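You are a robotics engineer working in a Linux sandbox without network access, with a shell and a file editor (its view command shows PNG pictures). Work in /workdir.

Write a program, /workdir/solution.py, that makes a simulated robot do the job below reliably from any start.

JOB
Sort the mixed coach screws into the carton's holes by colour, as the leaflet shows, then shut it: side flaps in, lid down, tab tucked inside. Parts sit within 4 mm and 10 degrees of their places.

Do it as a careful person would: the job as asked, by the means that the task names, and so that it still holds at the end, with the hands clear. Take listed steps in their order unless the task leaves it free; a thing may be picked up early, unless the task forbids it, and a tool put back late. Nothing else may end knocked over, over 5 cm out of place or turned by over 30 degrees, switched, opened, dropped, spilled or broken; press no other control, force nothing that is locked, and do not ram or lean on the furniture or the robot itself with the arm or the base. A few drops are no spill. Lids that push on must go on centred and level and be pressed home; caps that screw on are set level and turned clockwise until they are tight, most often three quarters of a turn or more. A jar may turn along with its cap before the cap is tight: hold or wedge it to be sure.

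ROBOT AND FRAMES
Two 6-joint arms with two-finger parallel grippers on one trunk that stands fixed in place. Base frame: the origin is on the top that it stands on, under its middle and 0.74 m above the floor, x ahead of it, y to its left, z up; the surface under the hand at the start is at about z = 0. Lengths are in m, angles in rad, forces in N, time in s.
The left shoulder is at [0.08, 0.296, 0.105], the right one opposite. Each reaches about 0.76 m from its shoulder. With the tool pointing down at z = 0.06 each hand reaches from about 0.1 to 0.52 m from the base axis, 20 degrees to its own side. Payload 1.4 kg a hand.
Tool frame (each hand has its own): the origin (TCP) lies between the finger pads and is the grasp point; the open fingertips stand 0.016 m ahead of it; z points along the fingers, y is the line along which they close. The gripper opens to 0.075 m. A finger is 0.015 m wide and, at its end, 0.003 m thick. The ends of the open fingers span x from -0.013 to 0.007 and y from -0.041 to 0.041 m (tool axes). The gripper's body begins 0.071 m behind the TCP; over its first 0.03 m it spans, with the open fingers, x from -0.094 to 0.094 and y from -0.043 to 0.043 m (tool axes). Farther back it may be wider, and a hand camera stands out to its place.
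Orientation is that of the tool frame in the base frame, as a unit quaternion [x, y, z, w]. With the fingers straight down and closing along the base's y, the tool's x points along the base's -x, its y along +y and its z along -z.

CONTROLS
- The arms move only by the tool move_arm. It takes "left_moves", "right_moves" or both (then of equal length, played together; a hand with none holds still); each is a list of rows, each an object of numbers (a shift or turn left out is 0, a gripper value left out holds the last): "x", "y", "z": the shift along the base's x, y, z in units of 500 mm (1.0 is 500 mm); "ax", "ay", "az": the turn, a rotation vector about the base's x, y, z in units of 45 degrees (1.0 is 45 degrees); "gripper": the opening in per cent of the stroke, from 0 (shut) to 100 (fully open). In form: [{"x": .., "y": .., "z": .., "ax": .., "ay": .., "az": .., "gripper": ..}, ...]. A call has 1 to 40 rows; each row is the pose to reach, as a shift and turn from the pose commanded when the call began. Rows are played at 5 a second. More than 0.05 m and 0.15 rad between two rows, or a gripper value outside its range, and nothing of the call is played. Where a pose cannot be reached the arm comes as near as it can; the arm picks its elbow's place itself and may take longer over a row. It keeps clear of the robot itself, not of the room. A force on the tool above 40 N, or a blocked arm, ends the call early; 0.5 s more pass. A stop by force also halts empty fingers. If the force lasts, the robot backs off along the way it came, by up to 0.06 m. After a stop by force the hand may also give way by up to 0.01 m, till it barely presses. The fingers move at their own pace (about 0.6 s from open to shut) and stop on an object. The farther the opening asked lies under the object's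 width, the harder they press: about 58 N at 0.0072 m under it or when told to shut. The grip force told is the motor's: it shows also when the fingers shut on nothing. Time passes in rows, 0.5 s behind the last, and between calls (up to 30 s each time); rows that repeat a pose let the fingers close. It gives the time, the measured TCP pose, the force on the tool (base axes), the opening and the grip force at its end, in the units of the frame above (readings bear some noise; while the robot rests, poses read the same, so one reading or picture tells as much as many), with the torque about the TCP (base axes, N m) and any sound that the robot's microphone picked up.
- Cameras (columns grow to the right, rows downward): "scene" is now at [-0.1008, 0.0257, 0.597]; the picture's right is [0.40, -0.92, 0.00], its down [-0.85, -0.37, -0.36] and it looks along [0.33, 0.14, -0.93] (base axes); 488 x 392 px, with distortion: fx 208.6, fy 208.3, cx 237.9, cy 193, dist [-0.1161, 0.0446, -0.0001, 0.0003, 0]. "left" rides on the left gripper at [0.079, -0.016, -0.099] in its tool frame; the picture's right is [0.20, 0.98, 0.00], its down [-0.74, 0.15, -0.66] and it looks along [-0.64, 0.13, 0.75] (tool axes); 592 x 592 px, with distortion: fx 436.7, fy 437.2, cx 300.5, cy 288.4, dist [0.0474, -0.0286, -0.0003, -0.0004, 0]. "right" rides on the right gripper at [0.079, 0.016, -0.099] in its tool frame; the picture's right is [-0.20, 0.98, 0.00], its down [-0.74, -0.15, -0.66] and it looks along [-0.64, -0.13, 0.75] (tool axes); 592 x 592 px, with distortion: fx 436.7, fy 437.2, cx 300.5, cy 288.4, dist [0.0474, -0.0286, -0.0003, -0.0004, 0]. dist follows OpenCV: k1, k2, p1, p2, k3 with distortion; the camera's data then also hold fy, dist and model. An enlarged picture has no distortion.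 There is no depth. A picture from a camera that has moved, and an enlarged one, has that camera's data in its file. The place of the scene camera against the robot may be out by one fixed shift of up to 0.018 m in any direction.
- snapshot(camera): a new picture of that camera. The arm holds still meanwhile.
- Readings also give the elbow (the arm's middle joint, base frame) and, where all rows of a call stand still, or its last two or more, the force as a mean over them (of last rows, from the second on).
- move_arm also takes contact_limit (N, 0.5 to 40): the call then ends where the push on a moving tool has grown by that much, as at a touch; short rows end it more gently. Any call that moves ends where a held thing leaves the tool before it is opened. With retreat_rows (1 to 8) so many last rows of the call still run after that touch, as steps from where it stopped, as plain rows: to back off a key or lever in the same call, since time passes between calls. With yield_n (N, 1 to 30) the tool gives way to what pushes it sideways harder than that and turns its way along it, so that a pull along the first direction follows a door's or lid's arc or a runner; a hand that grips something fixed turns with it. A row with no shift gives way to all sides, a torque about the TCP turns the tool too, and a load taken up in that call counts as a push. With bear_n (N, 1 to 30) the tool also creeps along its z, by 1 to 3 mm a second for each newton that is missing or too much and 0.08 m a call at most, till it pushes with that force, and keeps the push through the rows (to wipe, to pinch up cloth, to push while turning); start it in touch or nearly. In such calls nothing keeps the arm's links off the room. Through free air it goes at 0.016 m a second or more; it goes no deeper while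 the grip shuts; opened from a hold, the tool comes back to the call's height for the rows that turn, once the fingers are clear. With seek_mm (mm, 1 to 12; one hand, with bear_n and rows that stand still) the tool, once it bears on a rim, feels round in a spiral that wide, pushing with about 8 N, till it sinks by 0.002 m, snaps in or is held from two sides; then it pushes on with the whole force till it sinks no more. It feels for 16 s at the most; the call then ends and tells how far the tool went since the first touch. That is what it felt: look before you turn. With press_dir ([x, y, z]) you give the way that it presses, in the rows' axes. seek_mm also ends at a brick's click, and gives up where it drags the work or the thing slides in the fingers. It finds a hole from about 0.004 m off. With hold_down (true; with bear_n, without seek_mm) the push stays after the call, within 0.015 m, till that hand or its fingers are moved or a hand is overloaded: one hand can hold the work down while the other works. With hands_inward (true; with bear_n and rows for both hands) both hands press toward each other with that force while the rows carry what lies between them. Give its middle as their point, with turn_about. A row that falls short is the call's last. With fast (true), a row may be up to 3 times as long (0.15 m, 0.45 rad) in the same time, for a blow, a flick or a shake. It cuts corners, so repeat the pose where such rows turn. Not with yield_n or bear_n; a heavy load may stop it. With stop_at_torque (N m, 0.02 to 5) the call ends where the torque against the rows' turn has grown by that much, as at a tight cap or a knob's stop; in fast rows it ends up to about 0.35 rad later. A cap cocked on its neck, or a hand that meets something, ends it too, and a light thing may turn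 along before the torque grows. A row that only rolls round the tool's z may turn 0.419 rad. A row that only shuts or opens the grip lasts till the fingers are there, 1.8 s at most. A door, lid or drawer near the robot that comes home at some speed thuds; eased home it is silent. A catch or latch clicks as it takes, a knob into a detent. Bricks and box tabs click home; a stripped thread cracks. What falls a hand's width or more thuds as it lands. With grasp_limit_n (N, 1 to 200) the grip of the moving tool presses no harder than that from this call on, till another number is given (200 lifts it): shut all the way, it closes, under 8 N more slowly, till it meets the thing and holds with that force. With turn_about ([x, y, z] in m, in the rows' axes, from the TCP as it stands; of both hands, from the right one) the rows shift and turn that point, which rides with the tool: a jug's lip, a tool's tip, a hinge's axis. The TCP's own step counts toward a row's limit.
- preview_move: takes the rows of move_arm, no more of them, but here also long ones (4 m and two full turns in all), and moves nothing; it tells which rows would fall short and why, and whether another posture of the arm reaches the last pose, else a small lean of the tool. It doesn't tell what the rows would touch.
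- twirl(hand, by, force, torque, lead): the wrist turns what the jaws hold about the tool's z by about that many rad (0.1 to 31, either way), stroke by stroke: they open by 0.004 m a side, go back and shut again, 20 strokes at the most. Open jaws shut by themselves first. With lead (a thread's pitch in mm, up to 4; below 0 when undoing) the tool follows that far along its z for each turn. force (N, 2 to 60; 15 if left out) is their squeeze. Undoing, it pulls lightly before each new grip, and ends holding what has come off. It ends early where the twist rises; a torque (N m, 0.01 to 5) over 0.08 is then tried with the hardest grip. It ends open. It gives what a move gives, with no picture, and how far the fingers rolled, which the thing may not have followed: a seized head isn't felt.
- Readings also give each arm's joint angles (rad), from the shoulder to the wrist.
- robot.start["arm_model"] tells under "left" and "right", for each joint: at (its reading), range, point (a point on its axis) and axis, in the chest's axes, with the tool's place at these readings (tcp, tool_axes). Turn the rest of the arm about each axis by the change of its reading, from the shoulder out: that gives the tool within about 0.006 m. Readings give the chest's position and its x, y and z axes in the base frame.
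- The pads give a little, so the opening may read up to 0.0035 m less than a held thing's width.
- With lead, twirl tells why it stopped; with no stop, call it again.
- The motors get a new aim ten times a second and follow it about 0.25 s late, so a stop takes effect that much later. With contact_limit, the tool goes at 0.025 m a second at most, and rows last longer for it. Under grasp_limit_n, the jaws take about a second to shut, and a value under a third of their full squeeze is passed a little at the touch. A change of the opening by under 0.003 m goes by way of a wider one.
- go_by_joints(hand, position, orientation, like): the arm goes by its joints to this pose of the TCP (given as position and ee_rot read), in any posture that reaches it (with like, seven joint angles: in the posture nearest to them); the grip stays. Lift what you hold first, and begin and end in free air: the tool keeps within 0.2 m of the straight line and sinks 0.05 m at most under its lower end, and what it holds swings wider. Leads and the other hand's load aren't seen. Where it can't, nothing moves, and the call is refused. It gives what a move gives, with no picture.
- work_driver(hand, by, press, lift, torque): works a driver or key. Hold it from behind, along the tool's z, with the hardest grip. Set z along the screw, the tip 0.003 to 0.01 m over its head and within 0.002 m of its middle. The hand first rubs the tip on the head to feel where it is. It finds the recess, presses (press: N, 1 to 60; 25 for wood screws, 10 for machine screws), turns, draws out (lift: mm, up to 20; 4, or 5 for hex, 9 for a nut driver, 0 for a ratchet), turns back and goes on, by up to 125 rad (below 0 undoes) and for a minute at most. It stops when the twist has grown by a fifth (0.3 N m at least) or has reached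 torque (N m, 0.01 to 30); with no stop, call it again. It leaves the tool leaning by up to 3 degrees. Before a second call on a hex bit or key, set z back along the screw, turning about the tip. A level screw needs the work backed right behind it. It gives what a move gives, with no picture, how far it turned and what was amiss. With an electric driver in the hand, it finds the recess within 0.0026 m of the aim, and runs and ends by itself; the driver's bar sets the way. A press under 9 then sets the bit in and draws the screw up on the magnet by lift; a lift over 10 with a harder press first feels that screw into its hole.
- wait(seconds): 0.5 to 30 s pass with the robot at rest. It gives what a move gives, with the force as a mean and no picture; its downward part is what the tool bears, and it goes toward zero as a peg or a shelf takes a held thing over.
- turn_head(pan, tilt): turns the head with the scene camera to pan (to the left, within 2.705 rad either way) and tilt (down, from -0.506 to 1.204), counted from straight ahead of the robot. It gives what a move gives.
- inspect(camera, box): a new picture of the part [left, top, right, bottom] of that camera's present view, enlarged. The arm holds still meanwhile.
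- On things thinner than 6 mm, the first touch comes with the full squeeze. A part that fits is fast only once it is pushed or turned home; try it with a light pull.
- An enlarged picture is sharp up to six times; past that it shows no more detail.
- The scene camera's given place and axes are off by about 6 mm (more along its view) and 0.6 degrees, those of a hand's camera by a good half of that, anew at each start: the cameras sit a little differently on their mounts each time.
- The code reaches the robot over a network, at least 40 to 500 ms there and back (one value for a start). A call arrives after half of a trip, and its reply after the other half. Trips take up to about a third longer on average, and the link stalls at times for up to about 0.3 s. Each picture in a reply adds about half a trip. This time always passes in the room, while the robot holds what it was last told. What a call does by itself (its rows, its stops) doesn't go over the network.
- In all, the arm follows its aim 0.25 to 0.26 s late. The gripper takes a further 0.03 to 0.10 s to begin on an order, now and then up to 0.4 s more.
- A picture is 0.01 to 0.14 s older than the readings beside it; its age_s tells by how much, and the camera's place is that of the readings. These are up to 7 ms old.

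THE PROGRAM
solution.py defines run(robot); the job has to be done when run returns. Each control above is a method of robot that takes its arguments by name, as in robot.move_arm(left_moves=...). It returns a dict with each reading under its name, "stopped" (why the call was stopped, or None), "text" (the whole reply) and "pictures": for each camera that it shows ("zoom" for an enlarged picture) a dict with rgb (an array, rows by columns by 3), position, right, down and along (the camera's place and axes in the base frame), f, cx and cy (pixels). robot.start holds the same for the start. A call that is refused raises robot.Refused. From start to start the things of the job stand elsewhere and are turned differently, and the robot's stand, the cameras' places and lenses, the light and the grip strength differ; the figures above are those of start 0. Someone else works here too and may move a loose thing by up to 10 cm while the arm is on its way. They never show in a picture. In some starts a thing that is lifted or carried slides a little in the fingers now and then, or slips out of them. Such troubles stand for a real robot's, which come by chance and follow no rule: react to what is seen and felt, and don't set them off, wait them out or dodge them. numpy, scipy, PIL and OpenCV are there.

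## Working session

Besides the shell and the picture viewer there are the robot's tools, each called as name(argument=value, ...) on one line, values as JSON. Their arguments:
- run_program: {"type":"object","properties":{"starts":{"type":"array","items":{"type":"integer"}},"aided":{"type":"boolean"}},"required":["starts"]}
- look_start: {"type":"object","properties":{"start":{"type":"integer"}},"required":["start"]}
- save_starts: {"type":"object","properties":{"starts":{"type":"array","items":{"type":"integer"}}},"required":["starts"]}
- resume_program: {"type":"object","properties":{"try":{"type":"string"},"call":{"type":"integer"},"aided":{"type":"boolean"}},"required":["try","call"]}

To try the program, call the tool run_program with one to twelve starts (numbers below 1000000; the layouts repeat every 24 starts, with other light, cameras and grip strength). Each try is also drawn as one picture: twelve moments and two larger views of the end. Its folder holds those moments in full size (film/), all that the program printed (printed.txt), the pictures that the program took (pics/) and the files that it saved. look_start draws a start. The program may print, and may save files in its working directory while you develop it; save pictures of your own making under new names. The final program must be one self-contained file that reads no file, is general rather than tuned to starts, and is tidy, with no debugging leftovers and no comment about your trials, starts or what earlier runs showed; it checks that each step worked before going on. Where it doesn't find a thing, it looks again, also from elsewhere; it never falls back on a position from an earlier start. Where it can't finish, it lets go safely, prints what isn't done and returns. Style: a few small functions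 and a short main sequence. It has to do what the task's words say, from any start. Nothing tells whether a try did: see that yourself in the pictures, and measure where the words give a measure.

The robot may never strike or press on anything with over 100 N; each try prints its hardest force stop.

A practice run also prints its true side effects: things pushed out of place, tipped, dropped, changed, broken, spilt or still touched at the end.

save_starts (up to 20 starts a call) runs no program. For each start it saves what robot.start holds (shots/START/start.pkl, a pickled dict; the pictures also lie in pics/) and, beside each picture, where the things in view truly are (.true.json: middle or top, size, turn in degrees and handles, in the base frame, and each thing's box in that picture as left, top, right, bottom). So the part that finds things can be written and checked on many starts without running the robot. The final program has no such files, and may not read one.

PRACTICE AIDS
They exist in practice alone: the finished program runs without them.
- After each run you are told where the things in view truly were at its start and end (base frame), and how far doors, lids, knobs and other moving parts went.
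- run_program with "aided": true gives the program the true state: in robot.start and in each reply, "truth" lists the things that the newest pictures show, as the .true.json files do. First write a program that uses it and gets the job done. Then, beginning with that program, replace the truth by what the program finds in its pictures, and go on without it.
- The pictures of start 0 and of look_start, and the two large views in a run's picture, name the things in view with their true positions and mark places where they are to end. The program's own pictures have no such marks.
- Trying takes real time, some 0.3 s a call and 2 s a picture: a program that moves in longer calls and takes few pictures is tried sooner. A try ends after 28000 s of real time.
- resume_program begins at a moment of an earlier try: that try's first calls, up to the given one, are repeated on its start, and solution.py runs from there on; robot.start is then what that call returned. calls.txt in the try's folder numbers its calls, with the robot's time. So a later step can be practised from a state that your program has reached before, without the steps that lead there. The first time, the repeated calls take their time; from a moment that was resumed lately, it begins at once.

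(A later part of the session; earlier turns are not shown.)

run_program(starts=[26,27,29,30,33,49,52,38,39,40,41,42], aided=true)

```text
start 26: the program ran to its end; ended at 518 s after 293 calls; force stops 0; side effects: none; picture: runs/038_start26/film.png
truly, at the start (base frame, m): coach screw carton middle [0.178, 0.186, 0.028], turned -80.0 degrees; yellow coach screw middle [0.199, 0.39, 0.029], turned -116.0 degrees; yellow coach screw middle [0.223, 0.323, 0.029], turned -116.0 degrees; yellow coach screw middle [0.242, -0.133, 0.029], turned -53.0 degrees; yellow coach screw middle [0.252, -0.063, 0.029], turned -53.0 degrees; black coach screw middle [0.177, 0.345, 0.029], turned -116.0 degrees; black coach screw middle [0.282, -0.103, 0.029], turned -53.0 degrees; zinc coach screw middle [0.244, 0.368, 0.029], turned -116.0 degrees; zinc coach screw middle [0.212, -0.092, 0.029], turned -53.0 degrees; coach screw carton tab middle [0.273, 0.203, 0.132], turned to 36.0 degrees (shut 5.0, open 100.0); coach screw carton lid middle [0.249, 0.199, 0.092], turned to 128.0 degrees (shut 0.0, open 200.0); leaflet middle [0.429, 0.338, 0.133], turned -86.0 degrees; left coach screw carton flap middle [0.163, 0.271, 0.069], turned to 132.0 degrees (shut 0.0, open 200.0); screw block middle [0.211, 0.357, 0.014], turned -116.0 degrees; right coach screw carton flap middle [0.194, 0.1, 0.068], turned to 138.0 degrees (shut 0.0, open 200.0); screw block middle [0.247, -0.098, 0.014], turned -53.0 degrees
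truly, at the end (base frame, m): coach screw carton middle [0.195, 0.19, 0.028], turned -76.0 degrees; yellow coach screw middle [0.172, 0.202, 0.027], turned -18.0 degrees; yellow coach screw middle [0.21, 0.211, 0.027], turned -16.0 degrees; black coach screw middle [0.179, 0.168, 0.027], turned -76.0 degrees; black coach screw middle [0.218, 0.178, 0.027], turned -15.0 degrees; zinc coach screw middle [0.226, 0.145, 0.027], turned -136.0 degrees; zinc coach screw middle [0.187, 0.136, 0.027], turned -14.0 degrees; leaflet middle [0.429, 0.338, 0.133], turned -86.0 degrees; left coach screw carton flap middle [0.18, 0.247, 0.057], turned to 1.5 degrees (shut 0.0, open 200.0); screw block middle [0.21, 0.357, 0.014], turned -116.0 degrees; coach screw carton lid middle [0.196, 0.19, 0.059], turned to 0.0 degrees (shut 0.0, open 200.0); coach screw carton tab middle [0.155, 0.18, 0.052], turned to 5.8 degrees (shut 5.0, open 100.0); screw block middle [0.247, -0.098, 0.014], turned -53.0 degrees; right coach screw carton flap middle [0.209, 0.133, 0.057], turned to 1.5 degrees (shut 0.0, open 200.0)
truly, parts that move: coach screw carton tab turns from 5 (shut) to 100 (open) degrees: 36 at the start, -15 to 36 on the way, 5.8 at the end; coach screw carton lid turns from 0 (shut) to 200 (open) degrees: 128 at the start, -0 to 129.8 on the way, 0 at the end; left coach screw carton flap turns from 0 (shut) to 200 (open) degrees: 132 at the start, -0 to 132.1 on the way, 1.5 at the end; right coach screw carton flap turns from 0 (shut) to 200 (open) degrees: 138 at the start, -0 to 138.1 on the way, 1.5 at the end
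Looking things over again: the lid is not home.
The screws are sorted and the carton is shut.

start 27: the program ran to its end; ended at 519 s after 268 calls; force stops 0; side effects: none; picture: runs/038_start27/film.png
truly, at the start (base frame, m): coach screw carton middle [0.19, 0.147, 0.028], turned -85.0 degrees; yellow coach screw middle [0.217, 0.332, 0.029], turned -80.0 degrees; yellow coach screw middle [0.275, 0.292, 0.029], turned -80.0 degrees; yellow coach screw middle [0.135, -0.086, 0.029], turned -74.0 degrees; yellow coach screw middle [0.169, -0.024, 0.029], turned -74.0 degrees; black coach screw middle [0.226, 0.283, 0.029], turned -80.0 degrees; black coach screw middle [0.183, -0.072, 0.029], turned -74.0 degrees; zinc coach screw middle [0.267, 0.341, 0.029], turned -80.0 degrees; zinc coach screw middle [0.121, -0.038, 0.029], turned -74.0 degrees; leaflet middle [0.424, 0.346, 0.133], turned -91.0 degrees; screw block middle [0.246, 0.312, 0.014], turned -80.0 degrees; coach screw carton tab middle [0.286, 0.155, 0.132], turned to 36.0 degrees (shut 5.0, open 100.0); left coach screw carton flap middle [0.183, 0.233, 0.069], turned to 132.0 degrees (shut 0.0, open 200.0); coach screw carton lid middle [0.262, 0.153, 0.092], turned to 128.0 degrees (shut 0.0, open 200.0); right coach screw carton flap middle [0.197, 0.06, 0.068], turned to 138.0 degrees (shut 0.0, open 200.0); screw block middle [0.152, -0.055, 0.014], turned -74.0 degrees
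truly, at the end (base frame, m): coach screw carton middle [0.201, 0.148, 0.028], turned -85.0 degrees; yellow coach screw middle [0.22, 0.166, 0.027], turned -25.0 degrees; yellow coach screw middle [0.179, 0.163, 0.027], turned -25.0 degrees; black coach screw middle [0.183, 0.13, 0.027], turned -145.0 degrees; black coach screw middle [0.223, 0.133, 0.027], turned -24.0 degrees; zinc coach screw middle [0.186, 0.095, 0.027], turned -145.0 degrees; zinc coach screw middle [0.226, 0.099, 0.027], turned -25.0 degrees; leaflet middle [0.424, 0.346, 0.133], turned -91.0 degrees; screw block middle [0.246, 0.312, 0.014], turned -80.0 degrees; left coach screw carton flap middle [0.196, 0.206, 0.057], turned to 1.5 degrees (shut 0.0, open 200.0); coach screw carton lid middle [0.203, 0.148, 0.059], turned to 0.0 degrees (shut 0.0, open 200.0); coach screw carton tab middle [0.16, 0.144, 0.052], turned to 5.8 degrees (shut 5.0, open 100.0); right coach screw carton flap middle [0.207, 0.09, 0.057], turned to 1.5 degrees (shut 0.0, open 200.0)
truly, parts that move: coach screw carton tab turns from 5 (shut) to 100 (open) degrees: 36 at the start, -12.7 to 36 on the way, 5.8 at the end; left coach screw carton flap turns from 0 (shut) to 200 (open) degrees: 132 at the start, -0 to 132.1 on the way, 1.5 at the end; coach screw carton lid turns from 0 (shut) to 200 (open) degrees: 128 at the start, -0 to 129.2 on the way, 0 at the end; right coach screw carton flap turns from 0 (shut) to 200 (open) degrees: 138 at the start, -0 to 138.1 on the way, 1.5 at the end
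The screws are sorted and the carton is shut.

start 29: the program ran to its end; ended at 440 s after 257 calls; force stops 0; side effects: none; picture: runs/038_start29/film.png
truly, at the start (base frame, m): coach screw carton middle [0.215, 0.052, 0.028], turned -90.0 degrees; yellow coach screw middle [0.186, 0.249, 0.029], turned -104.0 degrees; yellow coach screw middle [0.223, 0.189, 0.029], turned -104.0 degrees; yellow coach screw middle [0.246, -0.164, 0.029], turned -63.0 degrees; yellow coach screw middle [0.267, -0.096, 0.029], turned -63.0 degrees; black coach screw middle [0.175, 0.2, 0.029], turned -104.0 degrees; black coach screw middle [0.29, -0.141, 0.029], turned -63.0 degrees; zinc coach screw middle [0.235, 0.237, 0.029], turned -104.0 degrees; zinc coach screw middle [0.223, -0.12, 0.029], turned -63.0 degrees; leaflet middle [0.435, 0.271, 0.133], turned -94.0 degrees; screw block middle [0.205, 0.219, 0.014], turned -104.0 degrees; left coach screw carton flap middle [0.216, 0.138, 0.069], turned to 132.0 degrees (shut 0.0, open 200.0); screw block middle [0.257, -0.13, 0.014], turned -63.0 degrees; coach screw carton tab middle [0.311, 0.051, 0.132], turned to 36.0 degrees (shut 5.0, open 100.0); coach screw carton lid middle [0.287, 0.051, 0.092], turned to 128.0 degrees (shut 0.0, open 200.0); right coach screw carton flap middle [0.214, -0.036, 0.068], turned to 138.0 degrees (shut 0.0, open 200.0)
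truly, at the end (base frame, m): coach screw carton middle [0.226, 0.055, 0.028], turned -89.0 degrees; yellow coach screw middle [0.205, 0.106, 0.027], turned -90.0 degrees; yellow coach screw middle [0.246, 0.106, 0.027], turned -149.0 degrees; yellow coach screw middle [0.246, 0.072, 0.027], turned -29.0 degrees; yellow coach screw middle [0.206, 0.071, 0.027], turned -30.0 degrees; black coach screw middle [0.207, 0.038, 0.027], turned -150.0 degrees; black coach screw middle [0.246, 0.038, 0.027], turned -30.0 degrees; zinc coach screw middle [0.207, 0.004, 0.027], turned -89.0 degrees; zinc coach screw middle [0.246, 0.003, 0.027], turned -32.0 degrees; leaflet middle [0.435, 0.271, 0.133], turned -94.0 degrees; screw block middle [0.256, -0.131, 0.014], turned -63.0 degrees; screw block middle [0.204, 0.219, 0.014], turned -104.0 degrees; left coach screw carton flap middle [0.225, 0.113, 0.057], turned to 1.5 degrees (shut 0.0, open 200.0); right coach screw carton flap middle [0.226, -0.004, 0.057], turned to 1.5 degrees (shut 0.0, open 200.0)
truly, parts that move: left coach screw carton flap turns from 0 (shut) to 200 (open) degrees: 132 at the start, -0 to 132 on the way, 1.5 at the end; coach screw carton tab turns from 5 (shut) to 100 (open) degrees: 36 at the start, -11.4 to 36 on the way, 5.8 at the end; coach screw carton lid turns from 0 (shut) to 200 (open) degrees: 128 at the start, -0 to 129.2 on the way, 0 at the end; right coach screw carton flap turns from 0 (shut) to 200 (open) degrees: 138 at the start, -0 to 138.1 on the way, 1.5 at the end
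The screws are sorted and the carton is shut.

start 30: the program ran to its end; ended at 462 s after 249 calls; force stops 0; side effects: none; picture: runs/038_start30/film.png
truly, at the start (base frame, m): coach screw carton middle [0.205, 0.175, 0.028], turned -119.0 degrees; yellow coach screw middle [0.245, 0.343, 0.029], turned -120.0 degrees; yellow coach screw middle [0.117, -0.045, 0.029], turned -112.0 degrees; yellow coach screw middle [0.182, -0.017, 0.029], turned -112.0 degrees; black coach screw middle [0.202, 0.368, 0.029], turned -120.0 degrees; black coach screw middle [0.163, -0.064, 0.029], turned -112.0 degrees; zinc coach screw middle [0.27, 0.386, 0.029], turned -120.0 degrees; zinc coach screw middle [0.135, 0.001, 0.029], turned -112.0 degrees; left coach screw carton flap middle [0.246, 0.251, 0.069], turned to 132.0 degrees (shut 0.0, open 200.0); screw block middle [0.236, 0.377, 0.014], turned -120.0 degrees; coach screw carton lid middle [0.268, 0.14, 0.092], turned to 128.0 degrees (shut 0.0, open 200.0); coach screw carton tab middle [0.289, 0.129, 0.132], turned to 36.0 degrees (shut 5.0, open 100.0); leaflet middle [0.431, 0.458, 0.133], turned -90.0 degrees; right coach screw carton flap middle [0.162, 0.099, 0.068], turned to 138.0 degrees (shut 0.0, open 200.0); screw block middle [0.149, -0.031, 0.014], turned -112.0 degrees
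truly, at the end (base frame, m): coach screw carton middle [0.209, 0.177, 0.028], turned -118.0 degrees; yellow coach screw middle [0.216, 0.232, 0.027], turned -60.0 degrees; yellow coach screw middle [0.25, 0.213, 0.027], turned -58.0 degrees; yellow coach screw middle [0.235, 0.183, 0.027], turned -179.0 degrees; yellow coach screw middle [0.199, 0.202, 0.027], turned -179.0 degrees; black coach screw middle [0.183, 0.171, 0.027], turned -177.0 degrees; black coach screw middle [0.219, 0.153, 0.027], turned -178.0 degrees; zinc coach screw middle [0.203, 0.123, 0.027], turned -118.0 degrees; zinc coach screw middle [0.167, 0.141, 0.027], turned -178.0 degrees; leaflet middle [0.431, 0.458, 0.133], turned -90.0 degrees; left coach screw carton flap middle [0.236, 0.229, 0.057], turned to 1.5 degrees (shut 0.0, open 200.0); screw block middle [0.235, 0.377, 0.014], turned -120.0 degrees; coach screw carton lid middle [0.21, 0.176, 0.059], turned to 0.0 degrees (shut 0.0, open 200.0); coach screw carton tab middle [0.172, 0.197, 0.052], turned to 5.8 degrees (shut 5.0, open 100.0); right coach screw carton flap middle [0.181, 0.126, 0.057], turned to 1.5 degrees (shut 0.0, open 200.0)
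truly, parts that move: left coach screw carton flap turns from 0 (shut) to 200 (open) degrees: 132 at the start, -0 to 132.1 on the way, 1.5 at the end; coach screw carton lid turns from 0 (shut) to 200 (open) degrees: 128 at the start, -0 to 130 on the way, 0 at the end; coach screw carton tab turns from 5 (shut) to 100 (open) degrees: 36 at the start, -9.1 to 36 on the way, 5.8 at the end; right coach screw carton flap turns from 0 (shut) to 200 (open) degrees: 138 at the start, -0 to 138.1 on the way, 1.5 at the end
The screws are sorted and the carton is shut.

start 33: the program ran to its end; ended at 461 s after 256 calls; force stops 0; side effects: none; picture: runs/038_start33/film.png
truly, at the start (base frame, m): coach screw carton middle [0.16, 0.153, 0.028], turned -110.0 degrees; yellow coach screw middle [0.215, 0.398, 0.029], turned -112.0 degrees; yellow coach screw middle [0.242, 0.332, 0.029], turned -112.0 degrees; yellow coach screw middle [0.169, -0.171, 0.029], turned -57.0 degrees; yellow coach screw middle [0.183, -0.102, 0.029], turned -57.0 degrees; black coach screw middle [0.195, 0.352, 0.029], turned -112.0 degrees; black coach screw middle [0.211, -0.144, 0.029], turned -57.0 degrees; zinc coach screw middle [0.261, 0.379, 0.029], turned -112.0 degrees; zinc coach screw middle [0.141, -0.129, 0.029], turned -57.0 degrees; left coach screw carton flap middle [0.19, 0.234, 0.069], turned to 132.0 degrees (shut 0.0, open 200.0); screw block middle [0.228, 0.365, 0.014], turned -112.0 degrees; leaflet middle [0.434, 0.436, 0.133], turned -91.0 degrees; coach screw carton tab middle [0.251, 0.12, 0.132], turned to 36.0 degrees (shut 5.0, open 100.0); coach screw carton lid middle [0.228, 0.128, 0.092], turned to 128.0 degrees (shut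 0.0, open 200.0); right coach screw carton flap middle [0.13, 0.071, 0.068], turned to 138.0 degrees (shut 0.0, open 200.0); screw block middle [0.176, -0.136, 0.014], turned -57.0 degrees
truly, at the end (base frame, m): coach screw carton middle [0.163, 0.153, 0.028], turned -110.0 degrees; yellow coach screw middle [0.199, 0.194, 0.027], turned -170.0 degrees; yellow coach screw middle [0.162, 0.208, 0.027], turned -110.0 degrees; yellow coach screw middle [0.15, 0.176, 0.027], turned 10.0 degrees; yellow coach screw middle [0.188, 0.162, 0.027], turned 10.0 degrees; black coach screw middle [0.176, 0.13, 0.027], turned -110.0 degrees; black coach screw middle [0.139, 0.144, 0.027], turned 10.0 degrees; zinc coach screw middle [0.165, 0.099, 0.027], turned -170.0 degrees; zinc coach screw middle [0.127, 0.112, 0.027], turned 10.0 degrees; leaflet middle [0.434, 0.436, 0.133], turned -91.0 degrees; screw block middle [0.228, 0.365, 0.014], turned -112.0 degrees; left coach screw carton flap middle [0.183, 0.208, 0.057], turned to 1.5 degrees (shut 0.0, open 200.0); coach screw carton lid middle [0.165, 0.152, 0.059], turned to 0.0 degrees (shut 0.0, open 200.0); screw block middle [0.175, -0.137, 0.014], turned -57.0 degrees; coach screw carton tab middle [0.124, 0.167, 0.052], turned to 5.8 degrees (shut 5.0, open 100.0)
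truly, parts that move: left coach screw carton flap turns from 0 (shut) to 200 (open) degrees: 132 at the start, -0 to 132.1 on the way, 1.5 at the end; coach screw carton tab turns from 5 (shut) to 100 (open) degrees: 36 at the start, -13.5 to 36 on the way, 5.8 at the end; coach screw carton lid turns from 0 (shut) to 200 (open) degrees: 128 at the start, -0 to 129.3 on the way, 0 at the end; right coach screw carton flap turns from 0 (shut) to 200 (open) degrees: 138 at the start, -0 to 138.1 on the way, 1.5 at the end
The screws are sorted and the carton is shut.

start 49: the program ran to its end; ended at 497 s after 259 calls; force stops 0; side effects: none; picture: runs/038_start49/film.png
truly, at the start (base frame, m): coach screw carton middle [0.131, 0.016, 0.028], turned -71.0 degrees; yellow coach screw middle [0.171, 0.312, 0.029], turned -53.0 degrees; yellow coach screw middle [0.241, 0.303, 0.029], turned -53.0 degrees; yellow coach screw middle [0.189, -0.247, 0.029], turned -78.0 degrees; yellow coach screw middle [0.227, -0.188, 0.029], turned -78.0 degrees; black coach screw middle [0.202, 0.272, 0.029], turned -53.0 degrees; black coach screw middle [0.238, -0.237, 0.029], turned -78.0 degrees; zinc coach screw middle [0.211, 0.342, 0.029], turned -53.0 degrees; zinc coach screw middle [0.178, -0.199, 0.029], turned -78.0 degrees; leaflet middle [0.428, 0.382, 0.133], turned -88.0 degrees; screw block middle [0.206, 0.307, 0.014], turned -53.0 degrees; screw block middle [0.208, -0.218, 0.014], turned -78.0 degrees; coach screw carton tab middle [0.222, 0.047, 0.132], turned to 36.0 degrees (shut 5.0, open 100.0); coach screw carton lid middle [0.199, 0.039, 0.092], turned to 128.0 degrees (shut 0.0, open 200.0); left coach screw carton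 flap middle [0.102, 0.097, 0.069], turned to 132.0 degrees (shut 0.0, open 200.0); right coach screw carton flap middle [0.159, -0.067, 0.068], turned to 138.0 degrees (shut 0.0, open 200.0)
truly, at the end (base frame, m): coach screw carton middle [0.138, 0.022, 0.028], turned -71.0 degrees; yellow coach screw middle [0.102, 0.064, 0.027], turned -132.0 degrees; yellow coach screw middle [0.139, 0.077, 0.027], turned 169.0 degrees; yellow coach screw middle [0.113, 0.032, 0.027], turned -71.0 degrees; yellow coach screw middle [0.151, 0.045, 0.027], turned -11.0 degrees; black coach screw middle [0.162, 0.013, 0.027], turned -131.0 degrees; black coach screw middle [0.124, 0.0, 0.027], turned -10.0 degrees; zinc coach screw middle [0.136, -0.032, 0.027], turned 169.0 degrees; zinc coach screw middle [0.174, -0.019, 0.027], turned 49.0 degrees; leaflet middle [0.428, 0.382, 0.133], turned -88.0 degrees; screw block middle [0.206, 0.307, 0.014], turned -52.0 degrees; screw block middle [0.207, -0.218, 0.014], turned -78.0 degrees; right coach screw carton flap middle [0.157, -0.033, 0.057], turned to 1.5 degrees (shut 0.0, open 200.0)
truly, parts that move: coach screw carton tab turns from 5 (shut) to 100 (open) degrees: 36 at the start, -7.9 to 36 on the way, 5.8 at the end; coach screw carton lid turns from 0 (shut) to 200 (open) degrees: 128 at the start, -0 to 130.5 on the way, 0 at the end; left coach screw carton flap turns from 0 (shut) to 200 (open) degrees: 132 at the start, -0 to 132.1 on the way, 1.5 at the end; right coach screw carton flap turns from 0 (shut) to 200 (open) degrees: 138 at the start, -0 to 138.1 on the way, 1.5 at the end
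The screws are sorted and the carton is shut.

start 52: the program ran to its end; ended at 380 s after 160 calls; force stops 0; side effects: none; picture: runs/038_start52/film.png
truly, at the start (base frame, m): coach screw carton middle [0.183, 0.137, 0.028], turned -88.0 degrees; yellow coach screw middle [0.249, 0.397, 0.029], turned -104.0 degrees; yellow coach screw middle [0.21, -0.168, 0.029], turned -64.0 degrees; yellow coach screw middle [0.233, -0.101, 0.029], turned -64.0 degrees; black coach screw middle [0.255, -0.146, 0.029], turned -64.0 degrees; zinc coach screw middle [0.261, 0.446, 0.029], turned -104.0 degrees; zinc coach screw middle [0.188, -0.123, 0.029], turned -64.0 degrees; leaflet middle [0.43, 0.351, 0.133], turned -87.0 degrees; left coach screw carton flap middle [0.179, 0.223, 0.069], turned to 132.0 degrees (shut 0.0, open 200.0); coach screw carton tab middle [0.279, 0.141, 0.132], turned to 36.0 degrees (shut 5.0, open 100.0); coach screw carton lid middle [0.255, 0.14, 0.092], turned to 128.0 degrees (shut 0.0, open 200.0); screw block middle [0.231, 0.427, 0.014], turned -104.0 degrees; screw block middle [0.221, -0.134, 0.014], turned -64.0 degrees; right coach screw carton flap middle [0.186, 0.05, 0.068], turned to 138.0 degrees (shut 0.0, open 200.0)
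truly, at the end (base frame, m): coach screw carton middle [0.183, 0.136, 0.028], turned -88.0 degrees; yellow coach screw middle [0.224, 0.222, 0.047], turned -44.0 degrees; yellow coach screw middle [0.2, 0.188, 0.027], turned -87.0 degrees; yellow coach screw middle [0.21, -0.168, 0.029], turned -64.0 degrees; yellow coach screw middle [0.233, -0.101, 0.029], turned -64.0 degrees; black coach screw middle [0.2, 0.409, 0.029], turned -104.0 degrees; black coach screw middle [0.255, -0.146, 0.029], turned -64.0 degrees; zinc coach screw middle [0.26, 0.445, 0.029], turned -104.0 degrees; zinc coach screw middle [0.188, -0.123, 0.029], turned -64.0 degrees; leaflet middle [0.43, 0.351, 0.133], turned -87.0 degrees; coach screw carton tab middle [0.281, 0.14, 0.131], turned to 36.0 degrees (shut 5.0, open 100.0); left coach screw carton flap middle [0.179, 0.222, 0.069], turned to 132.3 degrees (shut 0.0, open 200.0); screw block middle [0.23, 0.427, 0.014], turned -104.0 degrees; coach screw carton lid middle [0.256, 0.139, 0.091], turned to 129.8 degrees (shut 0.0, open 200.0); screw block middle [0.221, -0.134, 0.014], turned -64.0 degrees
truly, parts that move: left coach screw carton flap turns from 0 (shut) to 200 (open) degrees: 132 at the start, 132 to 132.3 on the way, 132.3 at the end; coach screw carton tab turns from 5 (shut) to 100 (open) degrees: 36 at the start, 36 to 36 on the way, 36 at the end; coach screw carton lid turns from 0 (shut) to 200 (open) degrees: 128 at the start, 128 to 129.8 on the way, 129.8 at the end; right coach screw carton flap turns from 0 (shut) to 200 (open) degrees: 138 at the start, 138 to 138 on the way, 138 at the end
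Looking things over again: the screw slipped out of the fingers.
Looking things over again: not every screw is to be seen.
Looking things over again: not every screw is to be seen.
Looking things over again: not every screw is to be seen.
Looking things over again: not every screw is to be seen.
Looking things over again: not every screw is to be seen.
Looking things over again: not every screw is to be seen.
Looking things over again: not every screw is to be seen.
Looking things over again: not every screw is to be seen.
Looking things over again: not every screw is to be seen.
Looking things over again: not every screw is to be seen.
Looking things over again: not every screw is to be seen.
Not done: the carton is not shut. Screws still to sort: yellow, yellow, yellow, black, black, zinc, zinc.

start 38: the program ran to its end; ended at 507 s after 257 calls; force stops 0; side effects: none; picture: runs/038_start38/film.png
truly, at the start (base frame, m): coach screw carton middle [0.124, 0.098, 0.028], turned -73.0 degrees; yellow coach screw middle [0.231, 0.326, 0.029], turned -114.0 degrees; yellow coach screw middle [0.256, 0.26, 0.029], turned -114.0 degrees; yellow coach screw middle [0.121, -0.112, 0.029], turned -94.0 degrees; yellow coach screw middle [0.175, -0.065, 0.029], turned -94.0 degrees; black coach screw middle [0.21, 0.28, 0.029], turned -114.0 degrees; black coach screw middle [0.171, -0.115, 0.029], turned -94.0 degrees; zinc coach screw middle [0.276, 0.305, 0.029], turned -114.0 degrees; zinc coach screw middle [0.125, -0.062, 0.029], turned -94.0 degrees; screw block middle [0.243, 0.293, 0.014], turned -114.0 degrees; leaflet middle [0.451, 0.341, 0.133], turned -90.0 degrees; coach screw carton tab middle [0.216, 0.126, 0.132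], turned to 36.0 degrees (shut 5.0, open 100.0); coach screw carton lid middle [0.192, 0.119, 0.092], turned to 128.0 degrees (shut 0.0, open 200.0); left coach screw carton flap middle [0.098, 0.18, 0.069], turned to 132.0 degrees (shut 0.0, open 200.0); right coach screw carton flap middle [0.149, 0.014, 0.068], turned to 138.0 degrees (shut 0.0, open 200.0); screw block middle [0.148, -0.089, 0.014], turned -94.0 degrees
truly, at the end (base frame, m): coach screw carton middle [0.131, 0.1, 0.028], turned -70.0 degrees; yellow coach screw middle [0.095, 0.142, 0.027], turned -129.0 degrees; yellow coach screw middle [0.132, 0.155, 0.027], turned 171.0 degrees; yellow coach screw middle [0.145, 0.123, 0.027], turned -10.0 degrees; yellow coach screw middle [0.107, 0.109, 0.027], turned 51.0 degrees; black coach screw middle [0.119, 0.077, 0.027], turned 110.0 degrees; black coach screw middle [0.156, 0.091, 0.027], turned -11.0 degrees; zinc coach screw middle [0.13, 0.045, 0.027], turned 171.0 degrees; zinc coach screw middle [0.168, 0.059, 0.027], turned -132.0 degrees; leaflet middle [0.451, 0.341, 0.133], turned -90.0 degrees; screw block middle [0.243, 0.293, 0.014], turned -114.0 degrees; left coach screw carton flap middle [0.111, 0.155, 0.057], turned to 1.5 degrees (shut 0.0, open 200.0)
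truly, parts that move: coach screw carton tab turns from 5 (shut) to 100 (open) degrees: 36 at the start, -14.4 to 36 on the way, 5.8 at the end; coach screw carton lid turns from 0 (shut) to 200 (open) degrees: 128 at the start, -0 to 130.8 on the way, 0 at the end; left coach screw carton flap turns from 0 (shut) to 200 (open) degrees: 132 at the start, -0 to 132.1 on the way, 1.5 at the end; right coach screw carton flap turns from 0 (shut) to 200 (open) degrees: 138 at the start, -0 to 138.2 on the way, 1.5 at the end
The screws are sorted and the carton is shut.

start 39: the program ran to its end; ended at 744 s after 342 calls; force stops 0; side effects: none; picture: runs/038_start39/film.png
truly, at the start (base frame, m): coach screw carton middle [0.178, 0.154, 0.028], turned -82.0 degrees; yellow coach screw middle [0.146, 0.476, 0.029], turned -98.0 degrees; yellow coach screw middle [0.188, 0.419, 0.029], turned -98.0 degrees; yellow coach screw middle [0.239, -0.072, 0.029], turned -72.0 degrees; yellow coach screw middle [0.271, -0.009, 0.029], turned -72.0 degrees; black coach screw middle [0.139, 0.426, 0.029], turned -98.0 degrees; black coach screw middle [0.286, -0.056, 0.029], turned -72.0 degrees; zinc coach screw middle [0.196, 0.469, 0.029], turned -98.0 degrees; zinc coach screw middle [0.223, -0.024, 0.029], turned -72.0 degrees; screw block middle [0.167, 0.448, 0.014], turned -98.0 degrees; leaflet middle [0.361, 0.335, 0.133], turned -94.0 degrees; left coach screw carton flap middle [0.165, 0.239, 0.069], turned to 132.0 degrees (shut 0.0, open 200.0); screw block middle [0.255, -0.04, 0.014], turned -72.0 degrees; coach screw carton lid middle [0.25, 0.164, 0.091], turned to 129.4 degrees (shut 0.0, open 200.0); coach screw carton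 tab middle [0.274, 0.168, 0.131], turned to 31.3 degrees (shut 5.0, open 100.0); right coach screw carton flap middle [0.19, 0.067, 0.068], turned to 138.0 degrees (shut 0.0, open 200.0)
truly, at the end (base frame, m): coach screw carton middle [0.186, 0.156, 0.028], turned -80.0 degrees; leaflet middle [0.361, 0.335, 0.133], turned -94.0 degrees; coach screw carton lid middle [0.187, 0.157, 0.059], turned to 0.0 degrees (shut 0.0, open 200.0); coach screw carton tab middle [0.145, 0.149, 0.052], turned to 5.8 degrees (shut 5.0, open 100.0); screw block middle [0.167, 0.447, 0.014], turned -98.0 degrees; screw block middle [0.255, -0.04, 0.014], turned -72.0 degrees
truly, parts that move: left coach screw carton flap turns from 0 (shut) to 200 (open) degrees: 132 at the start, -0 to 132.1 on the way, 1.5 at the end; coach screw carton lid turns from 0 (shut) to 200 (open) degrees: 129.4 at the start, -0 to 131.8 on the way, 0 at the end; coach screw carton tab turns from 5 (shut) to 100 (open) degrees: 31.3 at the start, -12.7 to 32.3 on the way, 5.8 at the end; right coach screw carton flap turns from 0 (shut) to 200 (open) degrees: 138 at the start, -0 to 138.1 on the way, 1.5 at the end
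Looking things over again: the lid is not home.
Looking things over again: the carton is not where it was.
Looking things over again: the carton is not where it was.
Looking things over again: the carton is not where it was.
Looking things over again: the carton is not where it was.
Looking things over again: the carton is not where it was.
The screws are sorted and the carton is shut.

start 40: the program ran to its end; ended at 659 s after 279 calls; force stops 0; side effects: none; picture: runs/038_start40/film.png
truly, at the start (base frame, m): coach screw carton middle [0.2, 0.159, 0.028], turned -112.0 degrees; yellow coach screw middle [0.113, 0.461, 0.029], turned -59.0 degrees; yellow coach screw middle [0.181, 0.444, 0.029], turned -59.0 degrees; yellow coach screw middle [0.154, -0.15, 0.029], turned -105.0 degrees; yellow coach screw middle [0.215, -0.114, 0.029], turned -105.0 degrees; black coach screw middle [0.202, -0.162, 0.029], turned -105.0 degrees; zinc coach screw middle [0.156, 0.487, 0.029], turned -59.0 degrees; zinc coach screw middle [0.167, -0.101, 0.029], turned -105.0 degrees; screw block middle [0.147, 0.452, 0.014], turned -59.0 degrees; screw block middle [0.184, -0.132, 0.014], turned -105.0 degrees; leaflet middle [0.415, 0.398, 0.133], turned -88.0 degrees; left coach screw carton flap middle [0.232, 0.239, 0.069], turned to 132.0 degrees (shut 0.0, open 200.0); coach screw carton tab middle [0.289, 0.123, 0.132], turned to 36.0 degrees (shut 5.0, open 100.0); right coach screw carton flap middle [0.167, 0.078, 0.068], turned to 138.0 degrees (shut 0.0, open 200.0); coach screw carton lid middle [0.267, 0.132, 0.092], turned to 128.0 degrees (shut 0.0, open 200.0)
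truly, at the end (base frame, m): coach screw carton middle [0.207, 0.157, 0.028], turned -110.0 degrees; yellow coach screw middle [0.244, 0.199, 0.027], turned -110.0 degrees; yellow coach screw middle [0.206, 0.212, 0.027], turned -110.0 degrees; yellow coach screw middle [0.194, 0.179, 0.027], turned 11.0 degrees; yellow coach screw middle [0.232, 0.166, 0.027], turned 10.0 degrees; black coach screw middle [0.182, 0.147, 0.027], turned -171.0 degrees; black coach screw middle [0.221, 0.135, 0.027], turned 10.0 degrees; zinc coach screw middle [0.208, 0.102, 0.027], turned -169.0 degrees; zinc coach screw middle [0.171, 0.116, 0.027], turned 10.0 degrees; leaflet middle [0.415, 0.398, 0.133], turned -88.0 degrees; left coach screw carton flap middle [0.227, 0.212, 0.057], turned to 1.5 degrees (shut 0.0, open 200.0); coach screw carton lid middle [0.209, 0.156, 0.059], turned to 0.0 degrees (shut 0.0, open 200.0); screw block middle [0.147, 0.452, 0.014], turned -59.0 degrees; coach screw carton tab middle [0.168, 0.171, 0.052], turned to 5.8 degrees (shut 5.0, open 100.0); screw block middle [0.184, -0.132, 0.014], turned -105.0 degrees; right coach screw carton flap middle [0.187, 0.102, 0.057], turned to 1.5 degrees (shut 0.0, open 200.0)
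truly, parts that move: left coach screw carton flap turns from 0 (shut) to 200 (open) degrees: 132 at the start, -0 to 132.1 on the way, 1.5 at the end; coach screw carton tab turns from 5 (shut) to 100 (open) degrees: 36 at the start, -1 to 60.5 on the way, 5.8 at the end; right coach screw carton flap turns from 0 (shut) to 200 (open) degrees: 138 at the start, -0 to 138.1 on the way, 1.5 at the end; coach screw carton lid turns from 0 (shut) to 200 (open) degrees: 128 at the start, -0 to 129.6 on the way, 0 at the end
Looking things over again: the lid is not home.
The screws are sorted and the carton is shut.

start 41: the program ran to its end; ended at 543 s after 291 calls; force stops 0; side effects: none; picture: runs/038_start41/film.png
truly, at the start (base frame, m): coach screw carton middle [0.146, 0.102, 0.028], turned -102.0 degrees; yellow coach screw middle [0.199, 0.351, 0.029], turned -91.0 degrees; yellow coach screw middle [0.13, -0.137, 0.029], turned -121.0 degrees; yellow coach screw middle [0.199, -0.12, 0.029], turned -121.0 degrees; black coach screw middle [0.173, -0.163, 0.029], turned -121.0 degrees; zinc coach screw middle [0.2, 0.401, 0.029], turned -91.0 degrees; zinc coach screw middle [0.156, -0.094, 0.029], turned -121.0 degrees; screw block middle [0.174, 0.377, 0.014], turned -91.0 degrees; leaflet middle [0.371, 0.344, 0.133], turned -84.0 degrees; left coach screw carton flap middle [0.163, 0.186, 0.069], turned to 132.0 degrees (shut 0.0, open 200.0); screw block middle [0.165, -0.129, 0.014], turned -121.0 degrees; coach screw carton lid middle [0.216, 0.087, 0.092], turned to 128.0 degrees (shut 0.0, open 200.0); coach screw carton tab middle [0.24, 0.082, 0.132], turned to 36.0 degrees (shut 5.0, open 100.0); right coach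 screw carton flap middle [0.128, 0.017, 0.068], turned to 138.0 degrees (shut 0.0, open 200.0)
truly, at the end (base frame, m): coach screw carton middle [0.15, 0.102, 0.028], turned -101.0 degrees; yellow coach screw middle [0.18, 0.149, 0.027], turned -101.0 degrees; yellow coach screw middle [0.139, 0.156, 0.027], turned -40.0 degrees; yellow coach screw middle [0.134, 0.123, 0.027], turned -162.0 degrees; yellow coach screw middle [0.172, 0.115, 0.027], turned -41.0 degrees; black coach screw middle [0.128, 0.089, 0.027], turned 138.0 degrees; black coach screw middle [0.167, 0.082, 0.027], turned -42.0 degrees; zinc coach screw middle [0.16, 0.048, 0.027], turned -161.0 degrees; zinc coach screw middle [0.121, 0.056, 0.027], turned -161.0 degrees; leaflet middle [0.371, 0.344, 0.133], turned -84.0 degrees; screw block middle [0.174, 0.376, 0.014], turned -91.0 degrees; left coach screw carton flap middle [0.161, 0.159, 0.057], turned to 1.5 degrees (shut 0.0, open 200.0); screw block middle [0.164, -0.129, 0.014], turned -121.0 degrees; coach screw carton lid middle [0.152, 0.102, 0.059], turned to 0.0 degrees (shut 0.0, open 200.0)
truly, parts that move: left coach screw carton flap turns from 0 (shut) to 200 (open) degrees: 132 at the start, -0 to 132.1 on the way, 1.5 at the end; coach screw carton lid turns from 0 (shut) to 200 (open) degrees: 128 at the start, -0 to 129.6 on the way, 0 at the end; coach screw carton tab turns from 5 (shut) to 100 (open) degrees: 36 at the start, -2.2 to 36 on the way, 5.8 at the end; right coach screw carton flap turns from 0 (shut) to 200 (open) degrees: 138 at the start, -0 to 138.1 on the way, 1.5 at the end
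Looking things over again: the screw slipped out of the fingers.
The screws are sorted and the carton is shut.

start 42: the program ran to its end; ended at 531 s after 267 calls; force stops 0; side effects: none; picture: runs/038_start42/film.png
truly, at the start (base frame, m): coach screw carton middle [0.181, 0.177, 0.028], turned -109.0 degrees; yellow coach screw middle [0.134, 0.465, 0.029], turned -55.0 degrees; yellow coach screw middle [0.204, 0.453, 0.029], turned -55.0 degrees; yellow coach screw middle [0.099, -0.098, 0.029], turned -87.0 degrees; yellow coach screw middle [0.146, -0.046, 0.029], turned -87.0 degrees; black coach screw middle [0.163, 0.424, 0.029], turned -55.0 degrees; black coach screw middle [0.149, -0.095, 0.029], turned -87.0 degrees; zinc coach screw middle [0.096, -0.048, 0.029], turned -87.0 degrees; screw block middle [0.169, 0.459, 0.014], turned -55.0 degrees; leaflet middle [0.402, 0.465, 0.133], turned -96.0 degrees; left coach screw carton flap middle [0.209, 0.258, 0.069], turned to 132.0 degrees (shut 0.0, open 200.0); screw block middle [0.122, -0.072, 0.014], turned -87.0 degrees; coach screw carton lid middle [0.249, 0.153, 0.092], turned to 128.0 degrees (shut 0.0, open 200.0)
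truly, at the end (base frame, m): coach screw carton middle [0.185, 0.175, 0.028], turned -108.0 degrees; yellow coach screw middle [0.22, 0.217, 0.027], turned -48.0 degrees; yellow coach screw middle [0.182, 0.23, 0.027], turned -169.0 degrees; yellow coach screw middle [0.171, 0.197, 0.027], turned 12.0 degrees; yellow coach screw middle [0.21, 0.185, 0.027], turned -109.0 degrees; black coach screw middle [0.161, 0.165, 0.027], turned -168.0 degrees; black coach screw middle [0.199, 0.153, 0.027], turned -49.0 degrees; zinc coach screw middle [0.188, 0.12, 0.027], turned -168.0 degrees; zinc coach screw middle [0.151, 0.134, 0.027], turned -49.0 degrees; leaflet middle [0.402, 0.465, 0.133], turned -96.0 degrees; left coach screw carton flap middle [0.203, 0.231, 0.057], turned to 1.5 degrees (shut 0.0, open 200.0); coach screw carton lid middle [0.187, 0.175, 0.059], turned to 0.0 degrees (shut 0.0, open 200.0); screw block middle [0.169, 0.458, 0.014], turned -55.0 degrees; coach screw carton tab middle [0.146, 0.188, 0.052], turned to 5.8 degrees (shut 5.0, open 100.0); right coach screw carton flap middle [0.167, 0.12, 0.057], turned to 1.5 degrees (shut 0.0, open 200.0)
truly, parts that move: left coach screw carton flap turns from 0 (shut) to 200 (open) degrees: 132 at the start, -0 to 132.1 on the way, 1.5 at the end; coach screw carton lid turns from 0 (shut) to 200 (open) degrees: 128 at the start, -0 to 130.1 on the way, 0 at the end; coach screw carton tab turns from 5 (shut) to 100 (open) degrees: 36 at the start, 2.6 to 36 on the way, 5.8 at the end; right coach screw carton flap turns from 0 (shut) to 200 (open) degrees: 138 at the start, -0 to 138.1 on the way, 1.5 at the end
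The screws are sorted and the carton is shut.
```

```bash
cd /workdir; grep -n -B6 -A6 "slipped" runs/038_start52/notes.txt | cut -c1-250; grep -n -B6 -A3 "slipped" runs/038_start41/notes.txt | cut -c1-250; grep -h "flap " runs/038_*/notes.txt | awk '{print $5}' | sort -n | tr '\n' ' '
```

```text
23-#41 t85 seated [-1.1 -0.1  0.6] [-0.83 -0.2  -0.07] y[-51  19  27] t1 y0
24-#43 t88 plan yellow left 22 second block 0 1 2.42 y[-51  19  27] t0 y0
25-#46 t94 locate left second block 105 0.991 2.33e-20  prior err [-0.82  3.82] 0.5
26-#48 t96 locate left second block 112 0.949 0  prior err [-0.9   3.88] 0.5
27-#52 t103 gripped 0.0119 [-1.76  0.    5.91]
28-   STOP stopped in row 13 (left hand): the held thing left the tool; the commanded pose is now the measured one
29:#54 t110 TROUBLE the screw slipped out of the fingers
30-#59 t116 locate scene camera carton 203 0.995 0.147  prior err [-2.  3.] 3.0
31-#60 t116 locate scene camera first block 163 0.776 0.29  prior err [0. 0.] -5.0
32-#60 t116 locate scene camera first block 167 0.795 0 MOVED prior err [0. 0.] -5.0
33-#61 t116 colours {0: 'zinc', 1: 'yellow', 2: 'yellow', 3: 'black'}
34-#62 t116 locate scene camera second block 159 0.828 0.179  prior err [2.5 7. ] -1.0
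35-#62 t116 locate scene camera second block 159 0.828 0 MOVED prior err [2.5 7. ] -1.0
23-#44 t77 seated [ 0.5  0.9 -0.3] [-0.63 -0.5   0.62] y[-50  20  28] t1 y0
24-#46 t80 plan yellow left 22 second block 3 1 2.16 y[-51  20  27] t3 y0
25-#49 t86 locate left second block 62 1 0.995  prior err [-2.34  2.49] -0.2
26-#51 t88 locate left second block 133 0.937 0  prior err [-2.7   2.59] -0.1
27-#57 t95 gripped 0.0119 [-1.47  0.    5.79]
28-   STOP stopped in row 9 (left hand): the held thing left the tool; the commanded pose is now the measured one
29:#58 t97 TROUBLE the screw slipped out of the fingers
30-#63 t103 locate scene camera carton 204 1 0.144  prior err [-2.5  2.5] 2.0
31-#64 t103 locate scene camera first block 148 0.846 0.147  prior err [-2.5  4. ] -2.0
32-#64 t103 locate scene camera first block 148 0.846 0 MOVED prior err [-2.5  4. ] -2.0
1.45 1.46 1.46 1.46 1.47 1.47 1.47 1.48 1.48 1.49 1.49 1.49 1.49 1.49 1.5 1.5 1.5 1.5 1.5 1.5 1.51 1.52 
```

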